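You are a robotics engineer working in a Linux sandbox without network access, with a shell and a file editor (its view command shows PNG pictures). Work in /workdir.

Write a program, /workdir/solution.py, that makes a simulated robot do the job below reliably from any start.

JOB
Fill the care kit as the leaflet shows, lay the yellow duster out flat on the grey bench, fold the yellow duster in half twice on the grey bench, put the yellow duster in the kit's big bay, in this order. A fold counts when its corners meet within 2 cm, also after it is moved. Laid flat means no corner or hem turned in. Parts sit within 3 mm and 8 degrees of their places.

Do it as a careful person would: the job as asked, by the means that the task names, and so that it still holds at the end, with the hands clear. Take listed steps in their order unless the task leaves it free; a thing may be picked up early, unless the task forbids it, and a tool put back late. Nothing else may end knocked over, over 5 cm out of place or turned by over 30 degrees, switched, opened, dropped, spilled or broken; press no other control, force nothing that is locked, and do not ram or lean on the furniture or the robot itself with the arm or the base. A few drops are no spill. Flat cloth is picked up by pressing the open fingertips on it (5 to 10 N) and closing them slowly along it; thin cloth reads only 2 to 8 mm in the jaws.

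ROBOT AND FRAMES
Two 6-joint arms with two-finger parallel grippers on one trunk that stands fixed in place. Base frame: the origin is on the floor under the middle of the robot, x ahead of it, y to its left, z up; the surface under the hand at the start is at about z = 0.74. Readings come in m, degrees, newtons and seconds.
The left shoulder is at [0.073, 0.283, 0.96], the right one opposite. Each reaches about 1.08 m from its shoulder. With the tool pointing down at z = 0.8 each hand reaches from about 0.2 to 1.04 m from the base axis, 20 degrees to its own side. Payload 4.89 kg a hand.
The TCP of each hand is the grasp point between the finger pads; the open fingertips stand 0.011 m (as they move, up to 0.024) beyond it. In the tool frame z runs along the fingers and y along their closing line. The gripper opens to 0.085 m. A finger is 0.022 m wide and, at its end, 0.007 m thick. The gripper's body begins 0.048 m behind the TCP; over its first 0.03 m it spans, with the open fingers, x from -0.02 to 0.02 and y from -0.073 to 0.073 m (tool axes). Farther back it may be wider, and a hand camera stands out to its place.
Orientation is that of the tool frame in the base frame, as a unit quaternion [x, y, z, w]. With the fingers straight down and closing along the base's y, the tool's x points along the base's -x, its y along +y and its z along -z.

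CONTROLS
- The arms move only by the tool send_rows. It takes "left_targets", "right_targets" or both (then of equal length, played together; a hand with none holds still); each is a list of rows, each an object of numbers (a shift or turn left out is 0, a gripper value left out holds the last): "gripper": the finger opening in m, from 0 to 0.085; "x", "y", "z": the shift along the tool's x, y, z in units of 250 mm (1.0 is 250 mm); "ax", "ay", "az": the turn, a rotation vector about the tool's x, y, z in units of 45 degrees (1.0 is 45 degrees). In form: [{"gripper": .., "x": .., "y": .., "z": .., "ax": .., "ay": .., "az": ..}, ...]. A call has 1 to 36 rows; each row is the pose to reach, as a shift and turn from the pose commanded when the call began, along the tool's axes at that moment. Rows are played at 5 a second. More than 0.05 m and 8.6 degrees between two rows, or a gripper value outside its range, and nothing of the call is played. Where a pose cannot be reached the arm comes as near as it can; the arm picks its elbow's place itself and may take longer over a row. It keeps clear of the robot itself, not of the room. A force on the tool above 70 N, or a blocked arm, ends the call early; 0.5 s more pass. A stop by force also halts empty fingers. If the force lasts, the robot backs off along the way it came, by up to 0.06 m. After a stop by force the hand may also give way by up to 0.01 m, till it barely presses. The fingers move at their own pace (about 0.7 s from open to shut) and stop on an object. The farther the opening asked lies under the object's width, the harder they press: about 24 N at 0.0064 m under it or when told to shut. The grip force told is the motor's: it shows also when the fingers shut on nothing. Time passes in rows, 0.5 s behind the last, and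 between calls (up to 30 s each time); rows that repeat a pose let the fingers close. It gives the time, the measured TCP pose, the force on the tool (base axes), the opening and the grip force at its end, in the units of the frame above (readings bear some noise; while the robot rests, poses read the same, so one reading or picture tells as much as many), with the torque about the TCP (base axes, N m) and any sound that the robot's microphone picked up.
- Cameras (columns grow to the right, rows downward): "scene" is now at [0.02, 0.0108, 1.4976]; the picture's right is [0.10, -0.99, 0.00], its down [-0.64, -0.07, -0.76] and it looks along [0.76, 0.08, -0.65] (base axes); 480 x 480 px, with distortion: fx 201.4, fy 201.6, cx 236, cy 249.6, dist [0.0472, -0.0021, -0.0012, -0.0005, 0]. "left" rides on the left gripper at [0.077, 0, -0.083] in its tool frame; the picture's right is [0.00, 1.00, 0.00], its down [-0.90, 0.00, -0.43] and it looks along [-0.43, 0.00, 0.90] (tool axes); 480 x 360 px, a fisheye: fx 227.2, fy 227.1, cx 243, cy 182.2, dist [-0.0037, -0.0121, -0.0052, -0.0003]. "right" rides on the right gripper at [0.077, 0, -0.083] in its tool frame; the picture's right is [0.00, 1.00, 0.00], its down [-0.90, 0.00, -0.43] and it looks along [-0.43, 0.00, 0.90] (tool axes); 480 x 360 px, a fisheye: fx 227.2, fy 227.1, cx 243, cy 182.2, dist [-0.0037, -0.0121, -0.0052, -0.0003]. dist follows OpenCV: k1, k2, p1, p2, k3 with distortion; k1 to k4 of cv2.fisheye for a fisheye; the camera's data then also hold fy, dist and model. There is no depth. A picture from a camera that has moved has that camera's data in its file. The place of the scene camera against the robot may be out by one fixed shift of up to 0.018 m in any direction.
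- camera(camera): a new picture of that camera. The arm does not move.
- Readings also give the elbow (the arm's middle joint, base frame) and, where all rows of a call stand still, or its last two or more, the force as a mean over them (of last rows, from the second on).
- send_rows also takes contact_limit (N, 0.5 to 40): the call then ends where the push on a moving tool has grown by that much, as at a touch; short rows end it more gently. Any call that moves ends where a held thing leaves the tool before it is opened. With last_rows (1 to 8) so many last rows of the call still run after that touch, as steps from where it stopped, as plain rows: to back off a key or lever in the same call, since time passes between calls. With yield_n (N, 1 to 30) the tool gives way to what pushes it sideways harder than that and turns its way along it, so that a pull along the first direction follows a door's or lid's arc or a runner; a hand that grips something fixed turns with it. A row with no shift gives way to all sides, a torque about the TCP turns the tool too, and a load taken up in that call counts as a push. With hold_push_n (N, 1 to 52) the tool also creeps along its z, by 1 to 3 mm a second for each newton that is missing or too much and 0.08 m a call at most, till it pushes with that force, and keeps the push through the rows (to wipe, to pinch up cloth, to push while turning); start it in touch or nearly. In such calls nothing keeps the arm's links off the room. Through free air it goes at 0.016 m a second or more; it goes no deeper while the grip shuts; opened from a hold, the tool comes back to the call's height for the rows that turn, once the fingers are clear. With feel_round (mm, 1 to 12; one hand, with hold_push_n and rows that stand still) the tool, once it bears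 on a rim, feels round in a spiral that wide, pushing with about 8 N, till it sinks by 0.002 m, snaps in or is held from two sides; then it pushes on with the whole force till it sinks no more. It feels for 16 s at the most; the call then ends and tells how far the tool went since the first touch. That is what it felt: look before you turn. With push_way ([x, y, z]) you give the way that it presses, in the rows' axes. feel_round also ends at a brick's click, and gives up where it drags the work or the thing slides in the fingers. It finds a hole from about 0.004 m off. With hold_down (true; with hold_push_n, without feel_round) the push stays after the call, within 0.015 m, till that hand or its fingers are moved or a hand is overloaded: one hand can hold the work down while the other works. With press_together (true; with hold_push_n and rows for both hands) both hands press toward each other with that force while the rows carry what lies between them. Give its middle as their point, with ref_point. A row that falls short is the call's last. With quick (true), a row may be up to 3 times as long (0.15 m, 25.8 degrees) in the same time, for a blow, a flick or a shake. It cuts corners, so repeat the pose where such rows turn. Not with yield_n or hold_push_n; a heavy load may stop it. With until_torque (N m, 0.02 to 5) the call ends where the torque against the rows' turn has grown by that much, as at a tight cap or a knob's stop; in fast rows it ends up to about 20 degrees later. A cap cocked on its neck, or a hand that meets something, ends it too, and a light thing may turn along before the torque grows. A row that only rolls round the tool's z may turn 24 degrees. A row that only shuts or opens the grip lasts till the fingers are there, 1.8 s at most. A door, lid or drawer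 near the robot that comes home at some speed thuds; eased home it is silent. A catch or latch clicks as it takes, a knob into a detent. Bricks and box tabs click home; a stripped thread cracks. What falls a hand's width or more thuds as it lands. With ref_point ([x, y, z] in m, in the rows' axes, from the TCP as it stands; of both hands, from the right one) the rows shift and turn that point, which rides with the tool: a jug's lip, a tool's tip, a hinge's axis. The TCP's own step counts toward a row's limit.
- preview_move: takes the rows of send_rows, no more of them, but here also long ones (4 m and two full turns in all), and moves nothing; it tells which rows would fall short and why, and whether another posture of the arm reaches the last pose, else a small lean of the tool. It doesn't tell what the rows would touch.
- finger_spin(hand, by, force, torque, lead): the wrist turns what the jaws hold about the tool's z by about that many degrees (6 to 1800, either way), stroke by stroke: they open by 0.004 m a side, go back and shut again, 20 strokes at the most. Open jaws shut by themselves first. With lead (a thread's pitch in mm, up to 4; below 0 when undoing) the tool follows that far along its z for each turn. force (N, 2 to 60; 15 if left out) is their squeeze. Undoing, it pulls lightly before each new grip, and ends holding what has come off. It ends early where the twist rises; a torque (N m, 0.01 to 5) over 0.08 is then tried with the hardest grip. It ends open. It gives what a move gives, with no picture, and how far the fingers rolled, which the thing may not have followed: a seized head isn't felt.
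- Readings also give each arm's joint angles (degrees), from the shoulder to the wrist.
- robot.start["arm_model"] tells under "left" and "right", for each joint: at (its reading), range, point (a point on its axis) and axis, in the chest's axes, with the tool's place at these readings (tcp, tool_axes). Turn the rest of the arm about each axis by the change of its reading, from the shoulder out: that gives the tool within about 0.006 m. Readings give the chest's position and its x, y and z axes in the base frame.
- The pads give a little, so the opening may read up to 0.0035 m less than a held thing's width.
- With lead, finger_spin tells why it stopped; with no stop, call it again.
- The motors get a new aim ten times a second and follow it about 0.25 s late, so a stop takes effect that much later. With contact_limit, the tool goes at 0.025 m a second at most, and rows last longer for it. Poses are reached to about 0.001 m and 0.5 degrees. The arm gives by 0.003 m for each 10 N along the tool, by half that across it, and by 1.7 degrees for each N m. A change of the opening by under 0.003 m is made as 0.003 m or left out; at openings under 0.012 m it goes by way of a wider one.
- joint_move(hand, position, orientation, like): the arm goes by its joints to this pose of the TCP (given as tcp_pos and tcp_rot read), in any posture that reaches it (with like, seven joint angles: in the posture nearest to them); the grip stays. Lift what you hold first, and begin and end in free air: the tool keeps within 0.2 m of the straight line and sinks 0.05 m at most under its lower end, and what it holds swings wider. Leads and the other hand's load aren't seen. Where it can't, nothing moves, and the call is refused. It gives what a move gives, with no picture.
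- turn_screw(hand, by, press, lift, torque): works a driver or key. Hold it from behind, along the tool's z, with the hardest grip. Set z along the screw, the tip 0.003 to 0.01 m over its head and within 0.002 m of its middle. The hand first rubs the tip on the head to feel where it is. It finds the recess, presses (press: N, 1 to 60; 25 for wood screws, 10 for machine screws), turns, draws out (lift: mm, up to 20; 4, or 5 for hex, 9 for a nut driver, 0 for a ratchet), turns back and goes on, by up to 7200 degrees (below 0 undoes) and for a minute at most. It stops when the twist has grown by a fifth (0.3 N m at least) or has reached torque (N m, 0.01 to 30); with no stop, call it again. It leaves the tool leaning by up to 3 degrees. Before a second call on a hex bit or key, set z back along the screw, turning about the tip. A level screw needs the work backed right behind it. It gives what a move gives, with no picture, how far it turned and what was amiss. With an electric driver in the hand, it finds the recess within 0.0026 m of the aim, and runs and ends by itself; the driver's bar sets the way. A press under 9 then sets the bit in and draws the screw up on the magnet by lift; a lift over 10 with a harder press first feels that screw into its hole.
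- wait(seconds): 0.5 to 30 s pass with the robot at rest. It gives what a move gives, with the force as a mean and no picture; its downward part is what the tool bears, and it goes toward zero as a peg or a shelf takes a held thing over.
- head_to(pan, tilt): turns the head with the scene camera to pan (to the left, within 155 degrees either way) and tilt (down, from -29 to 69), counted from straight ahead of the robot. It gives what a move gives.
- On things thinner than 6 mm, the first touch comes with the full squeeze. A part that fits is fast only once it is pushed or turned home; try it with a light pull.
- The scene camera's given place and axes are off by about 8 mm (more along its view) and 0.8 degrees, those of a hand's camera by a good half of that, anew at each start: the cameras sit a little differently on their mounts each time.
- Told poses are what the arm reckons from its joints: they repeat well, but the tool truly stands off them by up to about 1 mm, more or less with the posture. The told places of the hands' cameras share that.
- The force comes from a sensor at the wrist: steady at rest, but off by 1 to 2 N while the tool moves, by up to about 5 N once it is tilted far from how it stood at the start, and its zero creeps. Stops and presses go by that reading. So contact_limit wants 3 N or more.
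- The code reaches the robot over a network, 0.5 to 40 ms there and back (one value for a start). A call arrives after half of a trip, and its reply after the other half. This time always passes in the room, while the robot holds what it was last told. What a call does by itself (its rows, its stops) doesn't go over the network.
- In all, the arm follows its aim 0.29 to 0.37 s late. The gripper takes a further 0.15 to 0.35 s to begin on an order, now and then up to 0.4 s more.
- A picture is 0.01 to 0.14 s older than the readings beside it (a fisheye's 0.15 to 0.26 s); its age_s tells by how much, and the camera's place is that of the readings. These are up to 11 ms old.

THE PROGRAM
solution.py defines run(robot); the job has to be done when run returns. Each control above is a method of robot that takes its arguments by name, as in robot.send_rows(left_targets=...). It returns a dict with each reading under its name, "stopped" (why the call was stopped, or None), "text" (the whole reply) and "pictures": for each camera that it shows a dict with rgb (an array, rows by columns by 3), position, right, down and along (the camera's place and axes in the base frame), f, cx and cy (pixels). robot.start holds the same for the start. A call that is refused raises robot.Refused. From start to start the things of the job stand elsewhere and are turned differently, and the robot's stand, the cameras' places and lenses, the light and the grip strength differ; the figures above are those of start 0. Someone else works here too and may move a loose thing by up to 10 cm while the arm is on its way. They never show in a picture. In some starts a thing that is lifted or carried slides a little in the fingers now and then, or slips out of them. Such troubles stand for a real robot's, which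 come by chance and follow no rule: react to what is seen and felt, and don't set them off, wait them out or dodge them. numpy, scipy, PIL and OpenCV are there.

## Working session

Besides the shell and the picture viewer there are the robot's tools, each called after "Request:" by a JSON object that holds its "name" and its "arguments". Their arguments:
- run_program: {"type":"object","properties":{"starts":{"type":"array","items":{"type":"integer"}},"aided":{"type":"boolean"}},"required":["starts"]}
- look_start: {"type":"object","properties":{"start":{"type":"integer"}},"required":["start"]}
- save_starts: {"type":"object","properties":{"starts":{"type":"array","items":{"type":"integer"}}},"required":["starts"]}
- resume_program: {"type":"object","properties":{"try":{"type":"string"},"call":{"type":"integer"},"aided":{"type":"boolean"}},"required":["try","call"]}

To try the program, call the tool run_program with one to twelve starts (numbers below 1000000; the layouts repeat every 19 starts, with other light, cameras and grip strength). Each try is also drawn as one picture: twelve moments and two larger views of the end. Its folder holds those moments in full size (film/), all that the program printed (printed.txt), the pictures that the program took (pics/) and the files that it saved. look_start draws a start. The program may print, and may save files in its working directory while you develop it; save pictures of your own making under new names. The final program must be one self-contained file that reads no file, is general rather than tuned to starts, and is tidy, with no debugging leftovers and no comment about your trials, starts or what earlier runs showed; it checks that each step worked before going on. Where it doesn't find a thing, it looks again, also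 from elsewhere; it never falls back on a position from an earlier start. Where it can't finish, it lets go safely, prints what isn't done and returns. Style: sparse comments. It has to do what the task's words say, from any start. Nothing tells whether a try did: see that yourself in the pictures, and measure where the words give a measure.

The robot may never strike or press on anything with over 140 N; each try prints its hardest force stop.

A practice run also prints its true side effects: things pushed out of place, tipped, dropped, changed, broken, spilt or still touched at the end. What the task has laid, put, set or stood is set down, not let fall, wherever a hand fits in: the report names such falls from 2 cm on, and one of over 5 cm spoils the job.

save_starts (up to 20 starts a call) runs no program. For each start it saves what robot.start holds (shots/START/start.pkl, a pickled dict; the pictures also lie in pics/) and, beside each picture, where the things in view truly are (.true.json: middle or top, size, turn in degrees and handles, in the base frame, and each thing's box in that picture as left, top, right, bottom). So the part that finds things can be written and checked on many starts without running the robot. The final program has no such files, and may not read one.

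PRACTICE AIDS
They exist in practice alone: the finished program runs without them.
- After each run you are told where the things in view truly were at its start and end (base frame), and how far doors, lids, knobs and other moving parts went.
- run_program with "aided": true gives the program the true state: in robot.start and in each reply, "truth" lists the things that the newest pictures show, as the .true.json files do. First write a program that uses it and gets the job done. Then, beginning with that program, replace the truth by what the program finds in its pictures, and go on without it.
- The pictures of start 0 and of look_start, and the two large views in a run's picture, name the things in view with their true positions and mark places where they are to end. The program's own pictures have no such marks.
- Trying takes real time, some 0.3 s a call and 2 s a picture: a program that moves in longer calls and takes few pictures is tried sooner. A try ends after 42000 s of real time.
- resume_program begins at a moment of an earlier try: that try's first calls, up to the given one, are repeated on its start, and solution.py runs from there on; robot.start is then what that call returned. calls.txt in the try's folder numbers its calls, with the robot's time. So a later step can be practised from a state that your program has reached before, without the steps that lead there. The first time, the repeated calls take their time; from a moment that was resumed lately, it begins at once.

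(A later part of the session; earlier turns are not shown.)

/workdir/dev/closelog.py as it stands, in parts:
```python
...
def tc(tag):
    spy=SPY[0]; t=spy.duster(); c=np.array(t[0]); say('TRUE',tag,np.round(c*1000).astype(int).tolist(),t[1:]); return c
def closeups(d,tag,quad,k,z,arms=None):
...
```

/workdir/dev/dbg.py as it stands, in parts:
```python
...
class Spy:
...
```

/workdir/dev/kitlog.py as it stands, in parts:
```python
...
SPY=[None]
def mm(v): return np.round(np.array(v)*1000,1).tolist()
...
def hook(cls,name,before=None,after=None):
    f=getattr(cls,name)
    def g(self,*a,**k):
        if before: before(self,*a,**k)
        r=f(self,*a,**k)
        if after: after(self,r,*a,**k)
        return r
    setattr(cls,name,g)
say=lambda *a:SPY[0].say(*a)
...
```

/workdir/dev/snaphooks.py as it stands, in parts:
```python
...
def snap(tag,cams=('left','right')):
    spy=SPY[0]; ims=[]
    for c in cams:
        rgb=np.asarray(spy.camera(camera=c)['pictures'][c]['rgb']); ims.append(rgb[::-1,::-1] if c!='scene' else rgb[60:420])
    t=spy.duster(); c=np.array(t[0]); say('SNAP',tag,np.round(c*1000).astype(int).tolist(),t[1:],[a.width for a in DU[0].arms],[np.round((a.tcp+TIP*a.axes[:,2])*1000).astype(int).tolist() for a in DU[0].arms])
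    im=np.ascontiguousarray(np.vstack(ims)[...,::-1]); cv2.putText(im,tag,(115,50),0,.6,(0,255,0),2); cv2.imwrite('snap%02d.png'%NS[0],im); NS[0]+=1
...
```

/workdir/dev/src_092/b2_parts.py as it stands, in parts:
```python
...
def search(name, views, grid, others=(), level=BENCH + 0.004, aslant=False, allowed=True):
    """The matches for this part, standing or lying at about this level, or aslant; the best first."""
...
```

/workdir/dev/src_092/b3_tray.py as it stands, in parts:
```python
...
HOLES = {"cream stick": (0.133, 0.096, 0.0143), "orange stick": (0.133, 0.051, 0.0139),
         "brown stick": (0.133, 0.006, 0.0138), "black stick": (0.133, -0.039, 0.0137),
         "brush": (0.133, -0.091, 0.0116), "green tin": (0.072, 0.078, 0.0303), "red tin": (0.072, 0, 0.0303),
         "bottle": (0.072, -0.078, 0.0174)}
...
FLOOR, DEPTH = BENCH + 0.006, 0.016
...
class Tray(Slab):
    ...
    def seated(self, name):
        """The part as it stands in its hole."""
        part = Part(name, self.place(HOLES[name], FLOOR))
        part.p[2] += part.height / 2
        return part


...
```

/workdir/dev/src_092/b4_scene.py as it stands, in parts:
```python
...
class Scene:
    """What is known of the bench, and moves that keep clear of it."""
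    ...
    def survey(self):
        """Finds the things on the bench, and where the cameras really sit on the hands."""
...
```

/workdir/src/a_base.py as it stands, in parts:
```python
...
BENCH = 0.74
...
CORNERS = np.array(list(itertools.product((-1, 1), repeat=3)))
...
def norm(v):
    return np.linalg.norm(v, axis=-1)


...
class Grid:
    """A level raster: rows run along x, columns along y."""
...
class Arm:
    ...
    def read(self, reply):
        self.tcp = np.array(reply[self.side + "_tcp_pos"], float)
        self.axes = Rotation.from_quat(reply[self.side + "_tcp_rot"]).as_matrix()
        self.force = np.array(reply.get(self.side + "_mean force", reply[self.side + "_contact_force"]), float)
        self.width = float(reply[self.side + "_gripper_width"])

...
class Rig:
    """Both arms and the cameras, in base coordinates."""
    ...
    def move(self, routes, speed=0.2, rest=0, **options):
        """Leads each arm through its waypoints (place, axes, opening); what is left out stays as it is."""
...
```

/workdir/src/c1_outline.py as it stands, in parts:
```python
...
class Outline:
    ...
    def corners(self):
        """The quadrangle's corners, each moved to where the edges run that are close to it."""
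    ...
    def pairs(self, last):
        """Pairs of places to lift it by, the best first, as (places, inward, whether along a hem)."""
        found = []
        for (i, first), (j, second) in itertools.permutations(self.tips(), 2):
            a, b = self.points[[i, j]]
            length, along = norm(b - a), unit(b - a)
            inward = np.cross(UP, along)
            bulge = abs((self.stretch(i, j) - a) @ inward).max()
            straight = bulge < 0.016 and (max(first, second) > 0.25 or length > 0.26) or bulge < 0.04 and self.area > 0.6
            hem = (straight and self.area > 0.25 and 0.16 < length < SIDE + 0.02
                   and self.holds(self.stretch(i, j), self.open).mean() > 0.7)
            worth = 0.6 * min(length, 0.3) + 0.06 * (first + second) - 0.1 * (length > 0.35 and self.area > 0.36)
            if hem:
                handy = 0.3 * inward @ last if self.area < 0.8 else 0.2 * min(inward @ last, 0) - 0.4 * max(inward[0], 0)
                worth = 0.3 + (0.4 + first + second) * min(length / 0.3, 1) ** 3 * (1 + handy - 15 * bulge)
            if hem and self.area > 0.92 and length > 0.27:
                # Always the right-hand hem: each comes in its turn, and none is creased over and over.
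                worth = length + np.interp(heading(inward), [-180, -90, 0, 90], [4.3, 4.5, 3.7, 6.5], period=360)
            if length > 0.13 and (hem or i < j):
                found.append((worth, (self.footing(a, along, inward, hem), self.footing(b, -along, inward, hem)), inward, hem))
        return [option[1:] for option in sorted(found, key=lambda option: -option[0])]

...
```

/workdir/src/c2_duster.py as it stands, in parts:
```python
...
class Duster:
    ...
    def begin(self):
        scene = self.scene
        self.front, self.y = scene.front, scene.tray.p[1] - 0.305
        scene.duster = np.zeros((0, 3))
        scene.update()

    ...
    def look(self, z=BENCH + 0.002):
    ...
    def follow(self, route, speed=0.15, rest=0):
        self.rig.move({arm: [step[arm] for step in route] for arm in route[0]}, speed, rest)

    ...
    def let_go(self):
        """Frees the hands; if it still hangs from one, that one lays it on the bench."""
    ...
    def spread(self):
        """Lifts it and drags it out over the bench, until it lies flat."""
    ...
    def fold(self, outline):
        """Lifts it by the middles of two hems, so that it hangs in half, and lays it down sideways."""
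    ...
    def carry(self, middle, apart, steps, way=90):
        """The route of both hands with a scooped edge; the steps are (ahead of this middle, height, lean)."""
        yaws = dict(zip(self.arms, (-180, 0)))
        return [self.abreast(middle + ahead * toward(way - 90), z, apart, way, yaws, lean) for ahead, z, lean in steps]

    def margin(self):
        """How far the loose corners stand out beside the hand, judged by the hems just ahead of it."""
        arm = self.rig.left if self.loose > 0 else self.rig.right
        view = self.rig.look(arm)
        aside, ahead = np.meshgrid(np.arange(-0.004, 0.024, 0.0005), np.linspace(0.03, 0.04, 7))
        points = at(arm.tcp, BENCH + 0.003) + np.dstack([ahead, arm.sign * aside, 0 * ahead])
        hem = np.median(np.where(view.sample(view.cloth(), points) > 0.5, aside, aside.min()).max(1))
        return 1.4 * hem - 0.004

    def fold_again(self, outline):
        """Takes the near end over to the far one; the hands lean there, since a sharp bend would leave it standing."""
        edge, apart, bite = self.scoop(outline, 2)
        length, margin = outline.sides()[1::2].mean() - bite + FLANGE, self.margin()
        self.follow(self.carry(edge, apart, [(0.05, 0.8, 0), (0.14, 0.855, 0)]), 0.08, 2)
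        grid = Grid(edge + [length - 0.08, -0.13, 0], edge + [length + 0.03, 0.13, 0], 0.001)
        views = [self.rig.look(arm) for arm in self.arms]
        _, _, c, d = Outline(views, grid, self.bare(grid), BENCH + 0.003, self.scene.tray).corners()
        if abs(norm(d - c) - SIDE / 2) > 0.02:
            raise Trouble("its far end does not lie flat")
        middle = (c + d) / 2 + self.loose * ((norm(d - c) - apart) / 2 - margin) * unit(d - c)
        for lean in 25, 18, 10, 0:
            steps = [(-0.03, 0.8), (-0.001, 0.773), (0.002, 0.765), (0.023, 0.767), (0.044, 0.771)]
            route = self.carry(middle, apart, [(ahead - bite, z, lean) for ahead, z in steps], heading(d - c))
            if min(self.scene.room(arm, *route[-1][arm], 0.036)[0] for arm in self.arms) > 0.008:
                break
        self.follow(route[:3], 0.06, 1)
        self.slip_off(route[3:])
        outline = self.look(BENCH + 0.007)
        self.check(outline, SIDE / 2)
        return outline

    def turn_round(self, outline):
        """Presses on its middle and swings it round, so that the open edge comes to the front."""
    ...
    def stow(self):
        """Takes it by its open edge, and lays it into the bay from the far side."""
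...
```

View /workdir/dev/a.png

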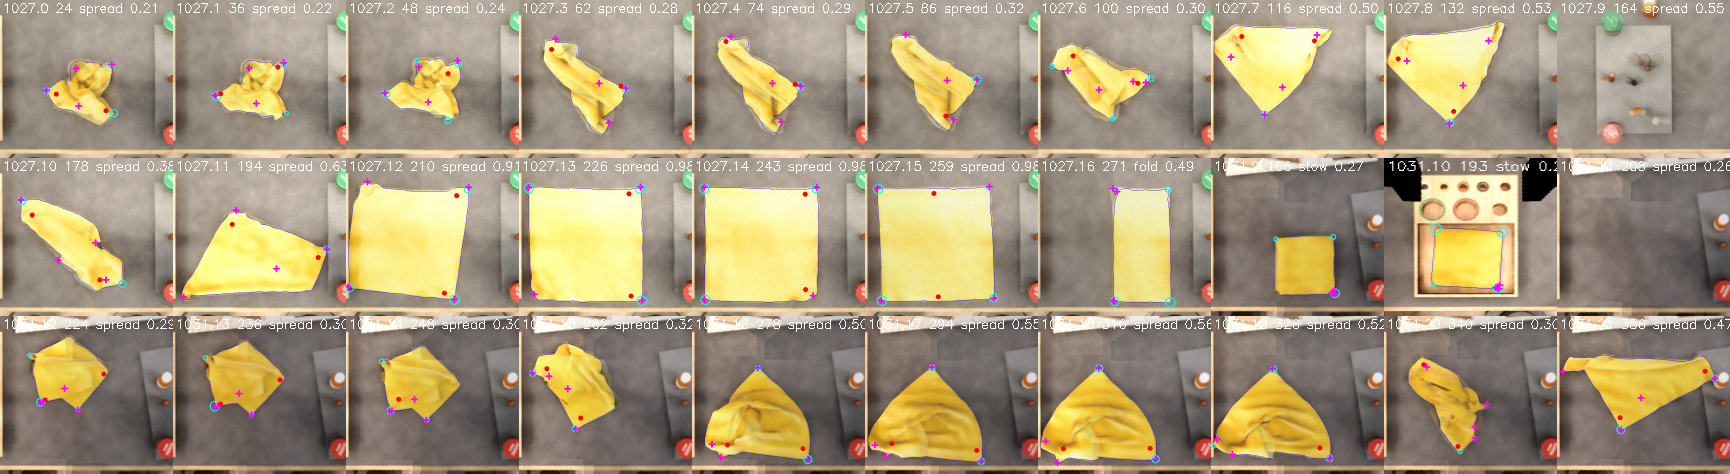

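```bash
cd /workdir/dev; cat > t24.py <<'EOF'
import sys,re,glob,numpy as np
np.set_printoptions(precision=1,suppress=True,linewidth=220)
A=[];N=[]
for pre in sys.argv[1:]:
  for d in sorted(glob.glob(f'/workdir/runs/{pre}*')):
    T=open(d+'/log.txt').read()
    for r,part in enumerate(T.split('ROUND')[1:] or [T]):
        s=re.search(r'LOOK fold [^\n]*\n\s+CORNERS (\[\[.*?\]\]) quad (\[\[.*?\]\])',part); F=[np.array(eval(x)) for x in re.findall(r'SNAP freed (\[\[.*?\]\])',part)]
        if not s or len(F)<2: continue
        c,q=np.array(eval(s[1])),np.array(eval(s[2])); loose=np.sign(c[:,1].mean()-q[:,1].mean())
        far=np.argsort(c[:,0])[2:]; l1=far[np.argmin((F[0]+F[1])[far,2])]; l2=far.sum()-l1
        l4=[k for k in ((l1+1)%4,(l1-1)%4) if k!=l2][0]; l3=6-l1-l2-l4; o=[l1,l2,l3,l4]
        c=c[o]*[1,loose,1]; a=F[0][o]*[1,loose,1]; b=F[1][o]*[-1,-loose,1]
        lean=[int(x) for x in re.findall(r"lean \['yaw \S+ lean (\d+)",part)]
        A.append(np.r_[(c[1]-c[0])[:2],(c[2]-c[3])[:2],(a[1:]-a[0])[:,0],(a[1:]-a[0])[:,1],(b[1:]-b[0])[:,0],(b[1:]-b[0])[:,1]]); N.append('%s.%d %s'%(d[23:],r,lean))
A=np.array(A); f=lambda v:' | '.join(' '.join('%4.0f'%x for x in p) for p in np.split(v,[2,4,7,10,13]))
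print(' '*18,'far 2-1 | near 3-4 | fold2 out 2,3,4 | fold2 side | bay out | bay side')
if len(sys.argv)==2:
    for n,v in zip(N,A): print('%-18s'%n,f(v))
print('%-18s'%'mean',f(A.mean(0))); print('%-18s'%'sd',f(A.std(0)))
EOF
python3 t24.py 093; python3 t24.py 087 087 
```

```text
                   far 2-1 | near 3-4 | fold2 out 2,3,4 | fold2 side | bay out | bay side
1018.0 []            -2    1 |    2   -2 |   -3    0   -8 |    1    1    2 |    1    2   -4 |    0   -1    1
1018.1 []             1    4 |    8   -3 |    0  -14   -7 |    3  -10   -4 |    3  -16   -3 |    2  -15   -2
1026.0 []            -1    1 |   -1   -2 |   -2   12    5 |    1   -1    2 |    0   12    8 |    0   -2   -2
1026.1 []            -5    4 |   -2   -1 |   -4    2   -8 |    6    6   10 |    0    3   -8 |    4    4   10
1027.1 []             8   11 |    1    2 |    2    1    2 |    5   -3   -4 |    2    2    2 |    1   -7   -6
1029.0 []            -1    0 |   -3   -3 |   -2   11    3 |    0   -4   -1 |    0   12   10 |    0   -4   -4
1029.1 []            -4   -1 |   -3   -3 |   -5    1  -11 |    2   -9   -6 |    0    4   -5 |    0  -10   -6
1031.0 []            -3    3 |   -3    1 |   -3    3   -7 |    2    8    7 |    0    4   -6 |    1    6    8
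1033.0 []             0   -1 |    4   -6 |   -3   13    6 |    0   -9   -4 |   -2    7    1 |    0   -7   -4
1033.1 []            -4    3 |   -3   -3 |   -4    3   -7 |    5   -1   -1 |   -1    5   -4 |    3   -1    0
211.0 []              1    4 |    7   -8 |    2   15   10 |    3   -5    5 |    1   17   15 |    2   -1    5
211.1 []             -4    3 |   -7   -3 |   -2   10   -3 |    3    1    4 |   -1    7   -7 |    2    0    3
300.0 []              1    0 |    1    3 |    1    8    2 |    0   -3   -5 |    0    7    4 |   -1   -2   -3
300.1 []              5   -3 |    3    2 |    2   -3   -4 |   -2   -5   -5 |    5    2   -1 |   -3   -6   -6
301.0 []             -2    2 |    1    3 |   -2   13    7 |    2    2    1 |    9   16   11 |   -2    0    1
301.1 []              2    5 |    2   -4 |    0   14    5 |    3   -2    3 |    1   13    4 |    2   -4    1
302.0 []             -3   -3 |   -1    2 |   -3   11    1 |    0    0   -5 |    0   13    8 |    1    1   -4
302.1 []              1    3 |    3    2 |    1   10    7 |    3    3    0 |   -2    8    6 |    1    2    1
303.0 []             -4    3 |    0    1 |   -3    7   -3 |    3    4    3 |   -1   12    2 |    3   -1    4
303.1 []             -3    5 |   -2   -1 |   -1   12    2 |    3    4    5 |   -1   12    8 |    4    3    5
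304.0 []             -6    6 |   -4   -2 |   -4   10   -1 |    5    3    7 |    0   10    5 |    4   -1    2
304.1 []             -5    3 |  -19    7 |   -2    3  -19 |    2   -9  -13 |    0    5  -15 |    1   -8  -14
mean                 -1    2 |   -1   -1 |   -2    6   -1 |    2   -1    0 |    1    7    1 |    1   -2   -0
sd                    3    3 |    5    3 |    2    7    7 |    2    5    5 |    2    7    7 |    2    5    5
                   far 2-1 | near 3-4 | fold2 out 2,3,4 | fold2 side | bay out | bay side
mean                 -1    1 |   -2   -1 |   -2    7   -1 |    2   -2   -2 |   -2    5   -1 |    1   -3   -2
sd                    4    4 |    3    3 |    3    5    6 |    4    5    4 |    6    6   10 |    3    5    3
```

```bash
cd /workdir/dev; cat > t25.py <<'EOF'
import sys,re,glob,numpy as np
A=[]
for pre in sys.argv[1:]:
  for d in sorted(glob.glob(f'/workdir/runs/{pre}*')):
    T=open(d+'/log.txt').read(); front=float(re.search(r' front (\S+)',T)[1])*1000; tf=round((front-5)/50)*50+5
    for r,part in enumerate(T.split('ROUND')[1:] or [T]):
        S={}
        for m in re.finditer(r'SNAP (\S+) (\[\[.*?\]\]) \((.*?)\) (\[.*?\]) (\[\[.*\]\])',part): S.setdefault(m[1],[np.array(eval(x)) for x in m.groups()[1:]])
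        if 'freed' not in S: continue
        s=re.search(r'LOOK fold [^\n]*\n\s+CORNERS (\[\[.*?\]\]) quad (\[\[.*?\]\])',part); c0,q=np.array(eval(s[1])),np.array(eval(s[2]))
        C,_,w,H=S['laid']; k=np.argmin(abs(H[:,1]-C[:,1].mean())); up=np.argsort(c0[:,0])[:2]; lo=np.argsort(c0[:,0])[2:]; F=S['freed'][0]
        f=np.linalg.norm((C[up]-H[k])[:,::2],axis=1); far=C[lo,0].mean(); sg=1-2*k
        dr=(tf-S['drawn'][0][up,0]).mean() if 'drawn' in S else np.nan
        A.append([front-tf,dr,f.mean(),H[k,0]-far,F[up,0].mean()-F[lo,0].mean(),F[lo,0].mean()-far,S['freed'][1][1]*1000-740,sg*(C[up,1].mean()-H[k,1]),sg*(H[k,1]-C[lo,1].mean()),sg*(F[up,1].mean()-F[lo,1].mean())])
        print('%-8s'%(d[23:]+'.%d'%r),*('%5.0f'%v for v in A[-1]),end='\n' if len(A)%2==0 else '  ||  ')
A=np.array(A); print('\nfronterr drawn flange tip over lowmoved top | cornerside tipside sideover'); print(np.nanmean(A,0).round(1),np.nanstd(A,0).round(1))
X=np.c_[A[:,2],A[:,3],np.ones(len(A))]; b=np.linalg.lstsq(X,A[:,4],rcond=None)[0]; print(b,(A[:,4]-X@b).std()); print(np.corrcoef(A[~np.isnan(A[:,1])].T)[[4,9]].round(2))
EOF
python3 t25.py 093 087
```

```text
1018.0       0    27    18   -26    -2     0    18    11   -14     1  ||  1018.1       0    22     9   -24   -10     0    19     6   -16    -8
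1026.0       0    26    28   -29    10     0    22     8   -12     0  ||  1026.1       0    24    25   -32    -1     1    18     4    -6     5
1027.1      -2    28    15   -26     0     0    19    10   -18    -6  ||  1029.0      -2    26    27   -28     8     0    22    10   -18    -2
1029.1      -2    26    17   -29    -2     0    16    14   -23    -8  ||  1031.0       0    26    26   -33    -0     0    17     4    -8     6
1033.0       0    26    28   -26    11    -0    20     4   -18    -6  ||  1033.1       0    24    18   -26     0     0    30     2   -14    -4
211.0        0    23    19   -26    12     0    21    -1    -2    -2  ||  211.1        0    26    26   -28     4     0    21    10   -14     1
300.0        0    26    17   -28     4     0    22     2   -13    -4  ||  300.1        0    26    14   -22    -4     0    14    10   -18    -4
301.0        0    26    28   -25    11     0    19     2    -9     0  ||  301.1        0    26    27   -26    10     0    24    -0   -10    -1
302.0        0    22    23   -26     8     0    20     6    -9    -2  ||  302.1        0    26    27   -26     8     1    28     5   -10    -0
303.0        0    26    27   -28     4     0    21     4   -10     2  ||  303.1        0    28    27   -26     8     0    23    12   -14     3
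304.0        0    27    28   -26     6     1    26    10   -14     2  ||  304.1        0    16    13   -28    -7     0    18    -0   -16   -12
200.0        0   nan    26   -26    10     0    21     2   -12    -5  ||  201.0        0   nan    18   -26     3     0    16     8   -16    -4
202.0        0   nan    24   -26     4     0    17    10   -14    -4  ||  203.0        0   nan    13   -28    -4     0    16    12   -12     0
204.0        0   nan    23   -26     5     0    18     8   -15    -2  ||  205.0        0   nan    27   -27     9     1    20     4   -10     2
207.0        0   nan    12   -28    -4     0    17     6   -10     1  ||  208.0        0   nan    24   -27     4     0    18    10   -16    -0
209.0        0   nan    17   -27     0     0    28     8   -21   -10  ||  211.0        0   nan    22   -25     2     0    23     4   -14    -6

fronterr drawn flange tip over lowmoved top | cornerside tipside sideover
[ -0.2  25.3  21.6 -26.9   3.2   0.3  20.4   6.4 -13.4  -2.1] [0.6 2.6 5.7 2.  5.7 0.4 3.7 4.  4.3 4.2]
[0.85302323 0.70688605 3.76857527] 3.034447479896621
[[ 0.09  0.42  0.77  0.02  1.   -0.1   0.45 -0.17  0.41  0.38]
 [ 0.34  0.5   0.69 -0.39  0.38  0.52  0.19  0.06  0.62  1.  ]]
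```

```bash
cd /workdir/dev; timeout 500 python3 replay.py 6 0.55 092_start1029:-10,-9,-8,-7,-6,-5 2>&1 | cut -c1-110
```

```text
092_start1029 0.503 0.07972904625765365
0 456 area 0.75 whole 1 sides [250. 211. 305. 271.] dent 7.2 blunt 8.4 bent 33.8 flat 0
1 473 area 1.01 whole 1 sides [307. 311. 313. 309.] dent 3.2 blunt 9.5 bent 21.4 flat 0
2 490 area 1.02 whole 1 sides [317. 301. 310. 319.] dent 2.5 blunt 10.8 bent 25.1 flat 0
3 507 area 1.03 whole 1 sides [320. 314. 309. 316.] dent 2.7 blunt 8.4 bent 15.2 flat 0
4 524 area 0.95 whole 0 sides [281. 298. 318. 314.] dent 16.2 blunt 9.1 bent 11.3 flat 0
5 541 area 1.03 whole 1 sides [316. 311. 319. 320.] dent 4.2 blunt 5.4 bent 10.4 flat 1
```

View /workdir/dev/a.png

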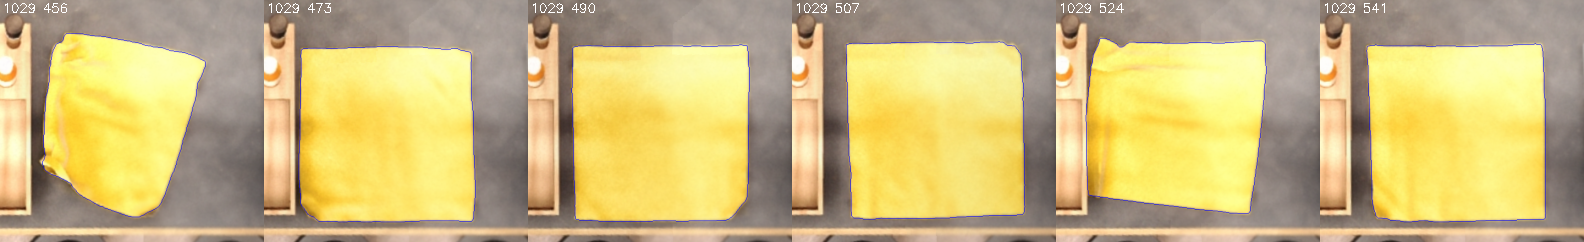

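```bash
cd /workdir; grep -n "def footing" -A9 src/c1_outline.py; ls runs | tail -1
```

```text
100:    def footing(self, tip, along, inward, hem):
101-        """Where to pinch it near this tip: both fingertips on the cloth, or at least astride of it."""
102-        a, b = (v.reshape(-1, 1) for v in np.meshgrid(np.arange(0.014, 0.1, 0.002), np.arange(-0.03, 0.07, 0.002)))
103-        places = tip + a * along + b * inward
104-        pads = places[:, None] + [0.009 * s * along + 0.027 * t * inward for s in (-1, 0, 1) for t in (-1, 1)]
105-        bare = 1 - self.holds(pads).mean(1) + 9 * ~self.holds(places)
106-        return places[np.argmin((a + abs(b - 0.03 * hem)).ravel() + (0.3 if hem else 0.04) * bare)]
107-
108-    def pairs(self, last):
109-        """Pairs of places to lift it by, the best first, as (places, inward, whether along a hem)."""
093_start304
```

```bash
cd /workdir && cat > dev/ed.py <<'EOF'
def sub(f,a,b):
    f='/workdir/'+f; s=open(f).read(); assert s.count(a)==1,(f,a,s.count(a)); open(f,'w').write(s.replace(a,b))
EOF
cd dev && python3 - <<'EOF'
from ed import sub
sub('src/c1_outline.py','''        bare = 1 - self.holds(pads).mean(1) + 9 * ~self.holds(places)
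        return places[np.argmin((a + abs(b - 0.03 * hem)).ravel() + (0.3 if hem else 0.04) * bare)]
''','''        bare = 1 - self.holds(pads).mean(1) + 9 * ~self.holds(places)
        # A corner that gets between the jaws stays bent.
        creasing = np.hypot(a, b) < (0.033 if hem else 0.037)
        return places[np.argmin((a + abs(b - 0.03 * hem) + 9 * creasing).ravel() + (0.3 if hem else 0.04) * bare)]
''')
sub('src/c1_outline.py','if length > 0.13 and (hem or i < j):','if length > 0.16 and (hem or i < j):')
sub('src/c2_duster.py','''        self.follow(self.carry(edge, apart, [(0.05, 0.8, 0), (0.14, 0.855, 0)]), 0.08, 2)
        grid = Grid(edge + [length - 0.08, -0.13, 0], edge + [length + 0.03, 0.13, 0], 0.001)
''','''        self.rig.move({arm: [(arm.p - [0.02, 0, 0],)] for arm in self.arms}, 0.04, 2)
        self.follow(self.carry(edge, apart, [(0.033, 0.8, 0), (0.123, 0.855, 0)]), 0.08, 2)
        grid = Grid(edge + [length - 0.097, -0.13, 0], edge + [length + 0.02, 0.13, 0], 0.001)
''')
sub('src/c2_duster.py','''steps = [(-0.03, 0.8), (-0.001, 0.773), (0.002, 0.765), (0.023, 0.767), (0.044, 0.771)]''','''steps = [(-0.033, 0.8), (-0.004, 0.773), (-0.001, 0.765), (0.02, 0.767), (0.041, 0.771)]''')
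sub('src/c2_duster.py','return 1.4 * hem - 0.004','return 1.4 * hem - 0.0055')
EOF
cat > exp39.py <<'EOF'
@quiet
def run(robot):
    spy=SPY[0]=Spy(robot); rig=Rig(spy); scene=Scene(rig); scene.survey()
    scene.parts={n:scene.tray.seated(n) for n in HOLES}
    d=Duster(scene); ck=d.check; d.begin(); h=d.holds; last=[None]
    def check(o,*a):
        last[0]=o
        try: ck(o,*a)
        except Trouble as t: say('CHECK FAILS',t)
    def holds(l):
        r=h(l)
        if not r: snap('missed')
        return r
    d.check=check; d.holds=holds
    hook(Duster,'margin',after=lambda s,r:say('MARGIN',mm(r)))
    for rnd in range(2):
        say('ROUND',rnd)
        try:
            o=d.spread(); tc('flat'); o=d.fold(o); tc('strip'); d.turn_round(d.fold_again(o))
            q=d.look(BENCH+.007).corners(); k=1 if d.loose>0 else 0; arm=[rig.arms[k]]
            closeups(d,'packet',q,k,BENCH+.005,arm)
            if rnd:
                d.stow(); q=last[0].corners(); closeups(d,'bay',q,k,FLOOR+.005,[rig.left]); say('ALL DONE')
        except Trouble as t:
            say('FAILED',t); d.let_go()
EOF
bash mk.sh kitlog.py clothlog.py snaphooks.py closelog.py exp39.py; grep -h -B2 "CHECK FAILS" ../runs/093_*/log.txt | grep LOOK | cut -c1-120
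```

```text
[207 505s 1398r] LOOK stow area 0.24 open 0.24 whole 1 sides [160.6, 138.2, 163.7, 148.0] flaw [0] true [10.1, 8.3, 3.3,
[389 1010s 2751r] LOOK stow area 0.20 open 0.27 whole 1 sides [101.8, 157.7, 132.1, 155.5] flaw [0] true [9.4, 5.5, 8.0,
[452 1085s 2812r] LOOK stow area 0.24 open 0.24 whole 1 sides [166.3, 159.9, 160.7, 135.5] flaw [0] true [2.2, 12.4, 17.
[396 930s 2453r] LOOK fold_again area 0.25 open 0.25 whole 1 sides [164.3, 155.8, 167.7, 145.1] flaw [0] true [11.4, 5.1
```

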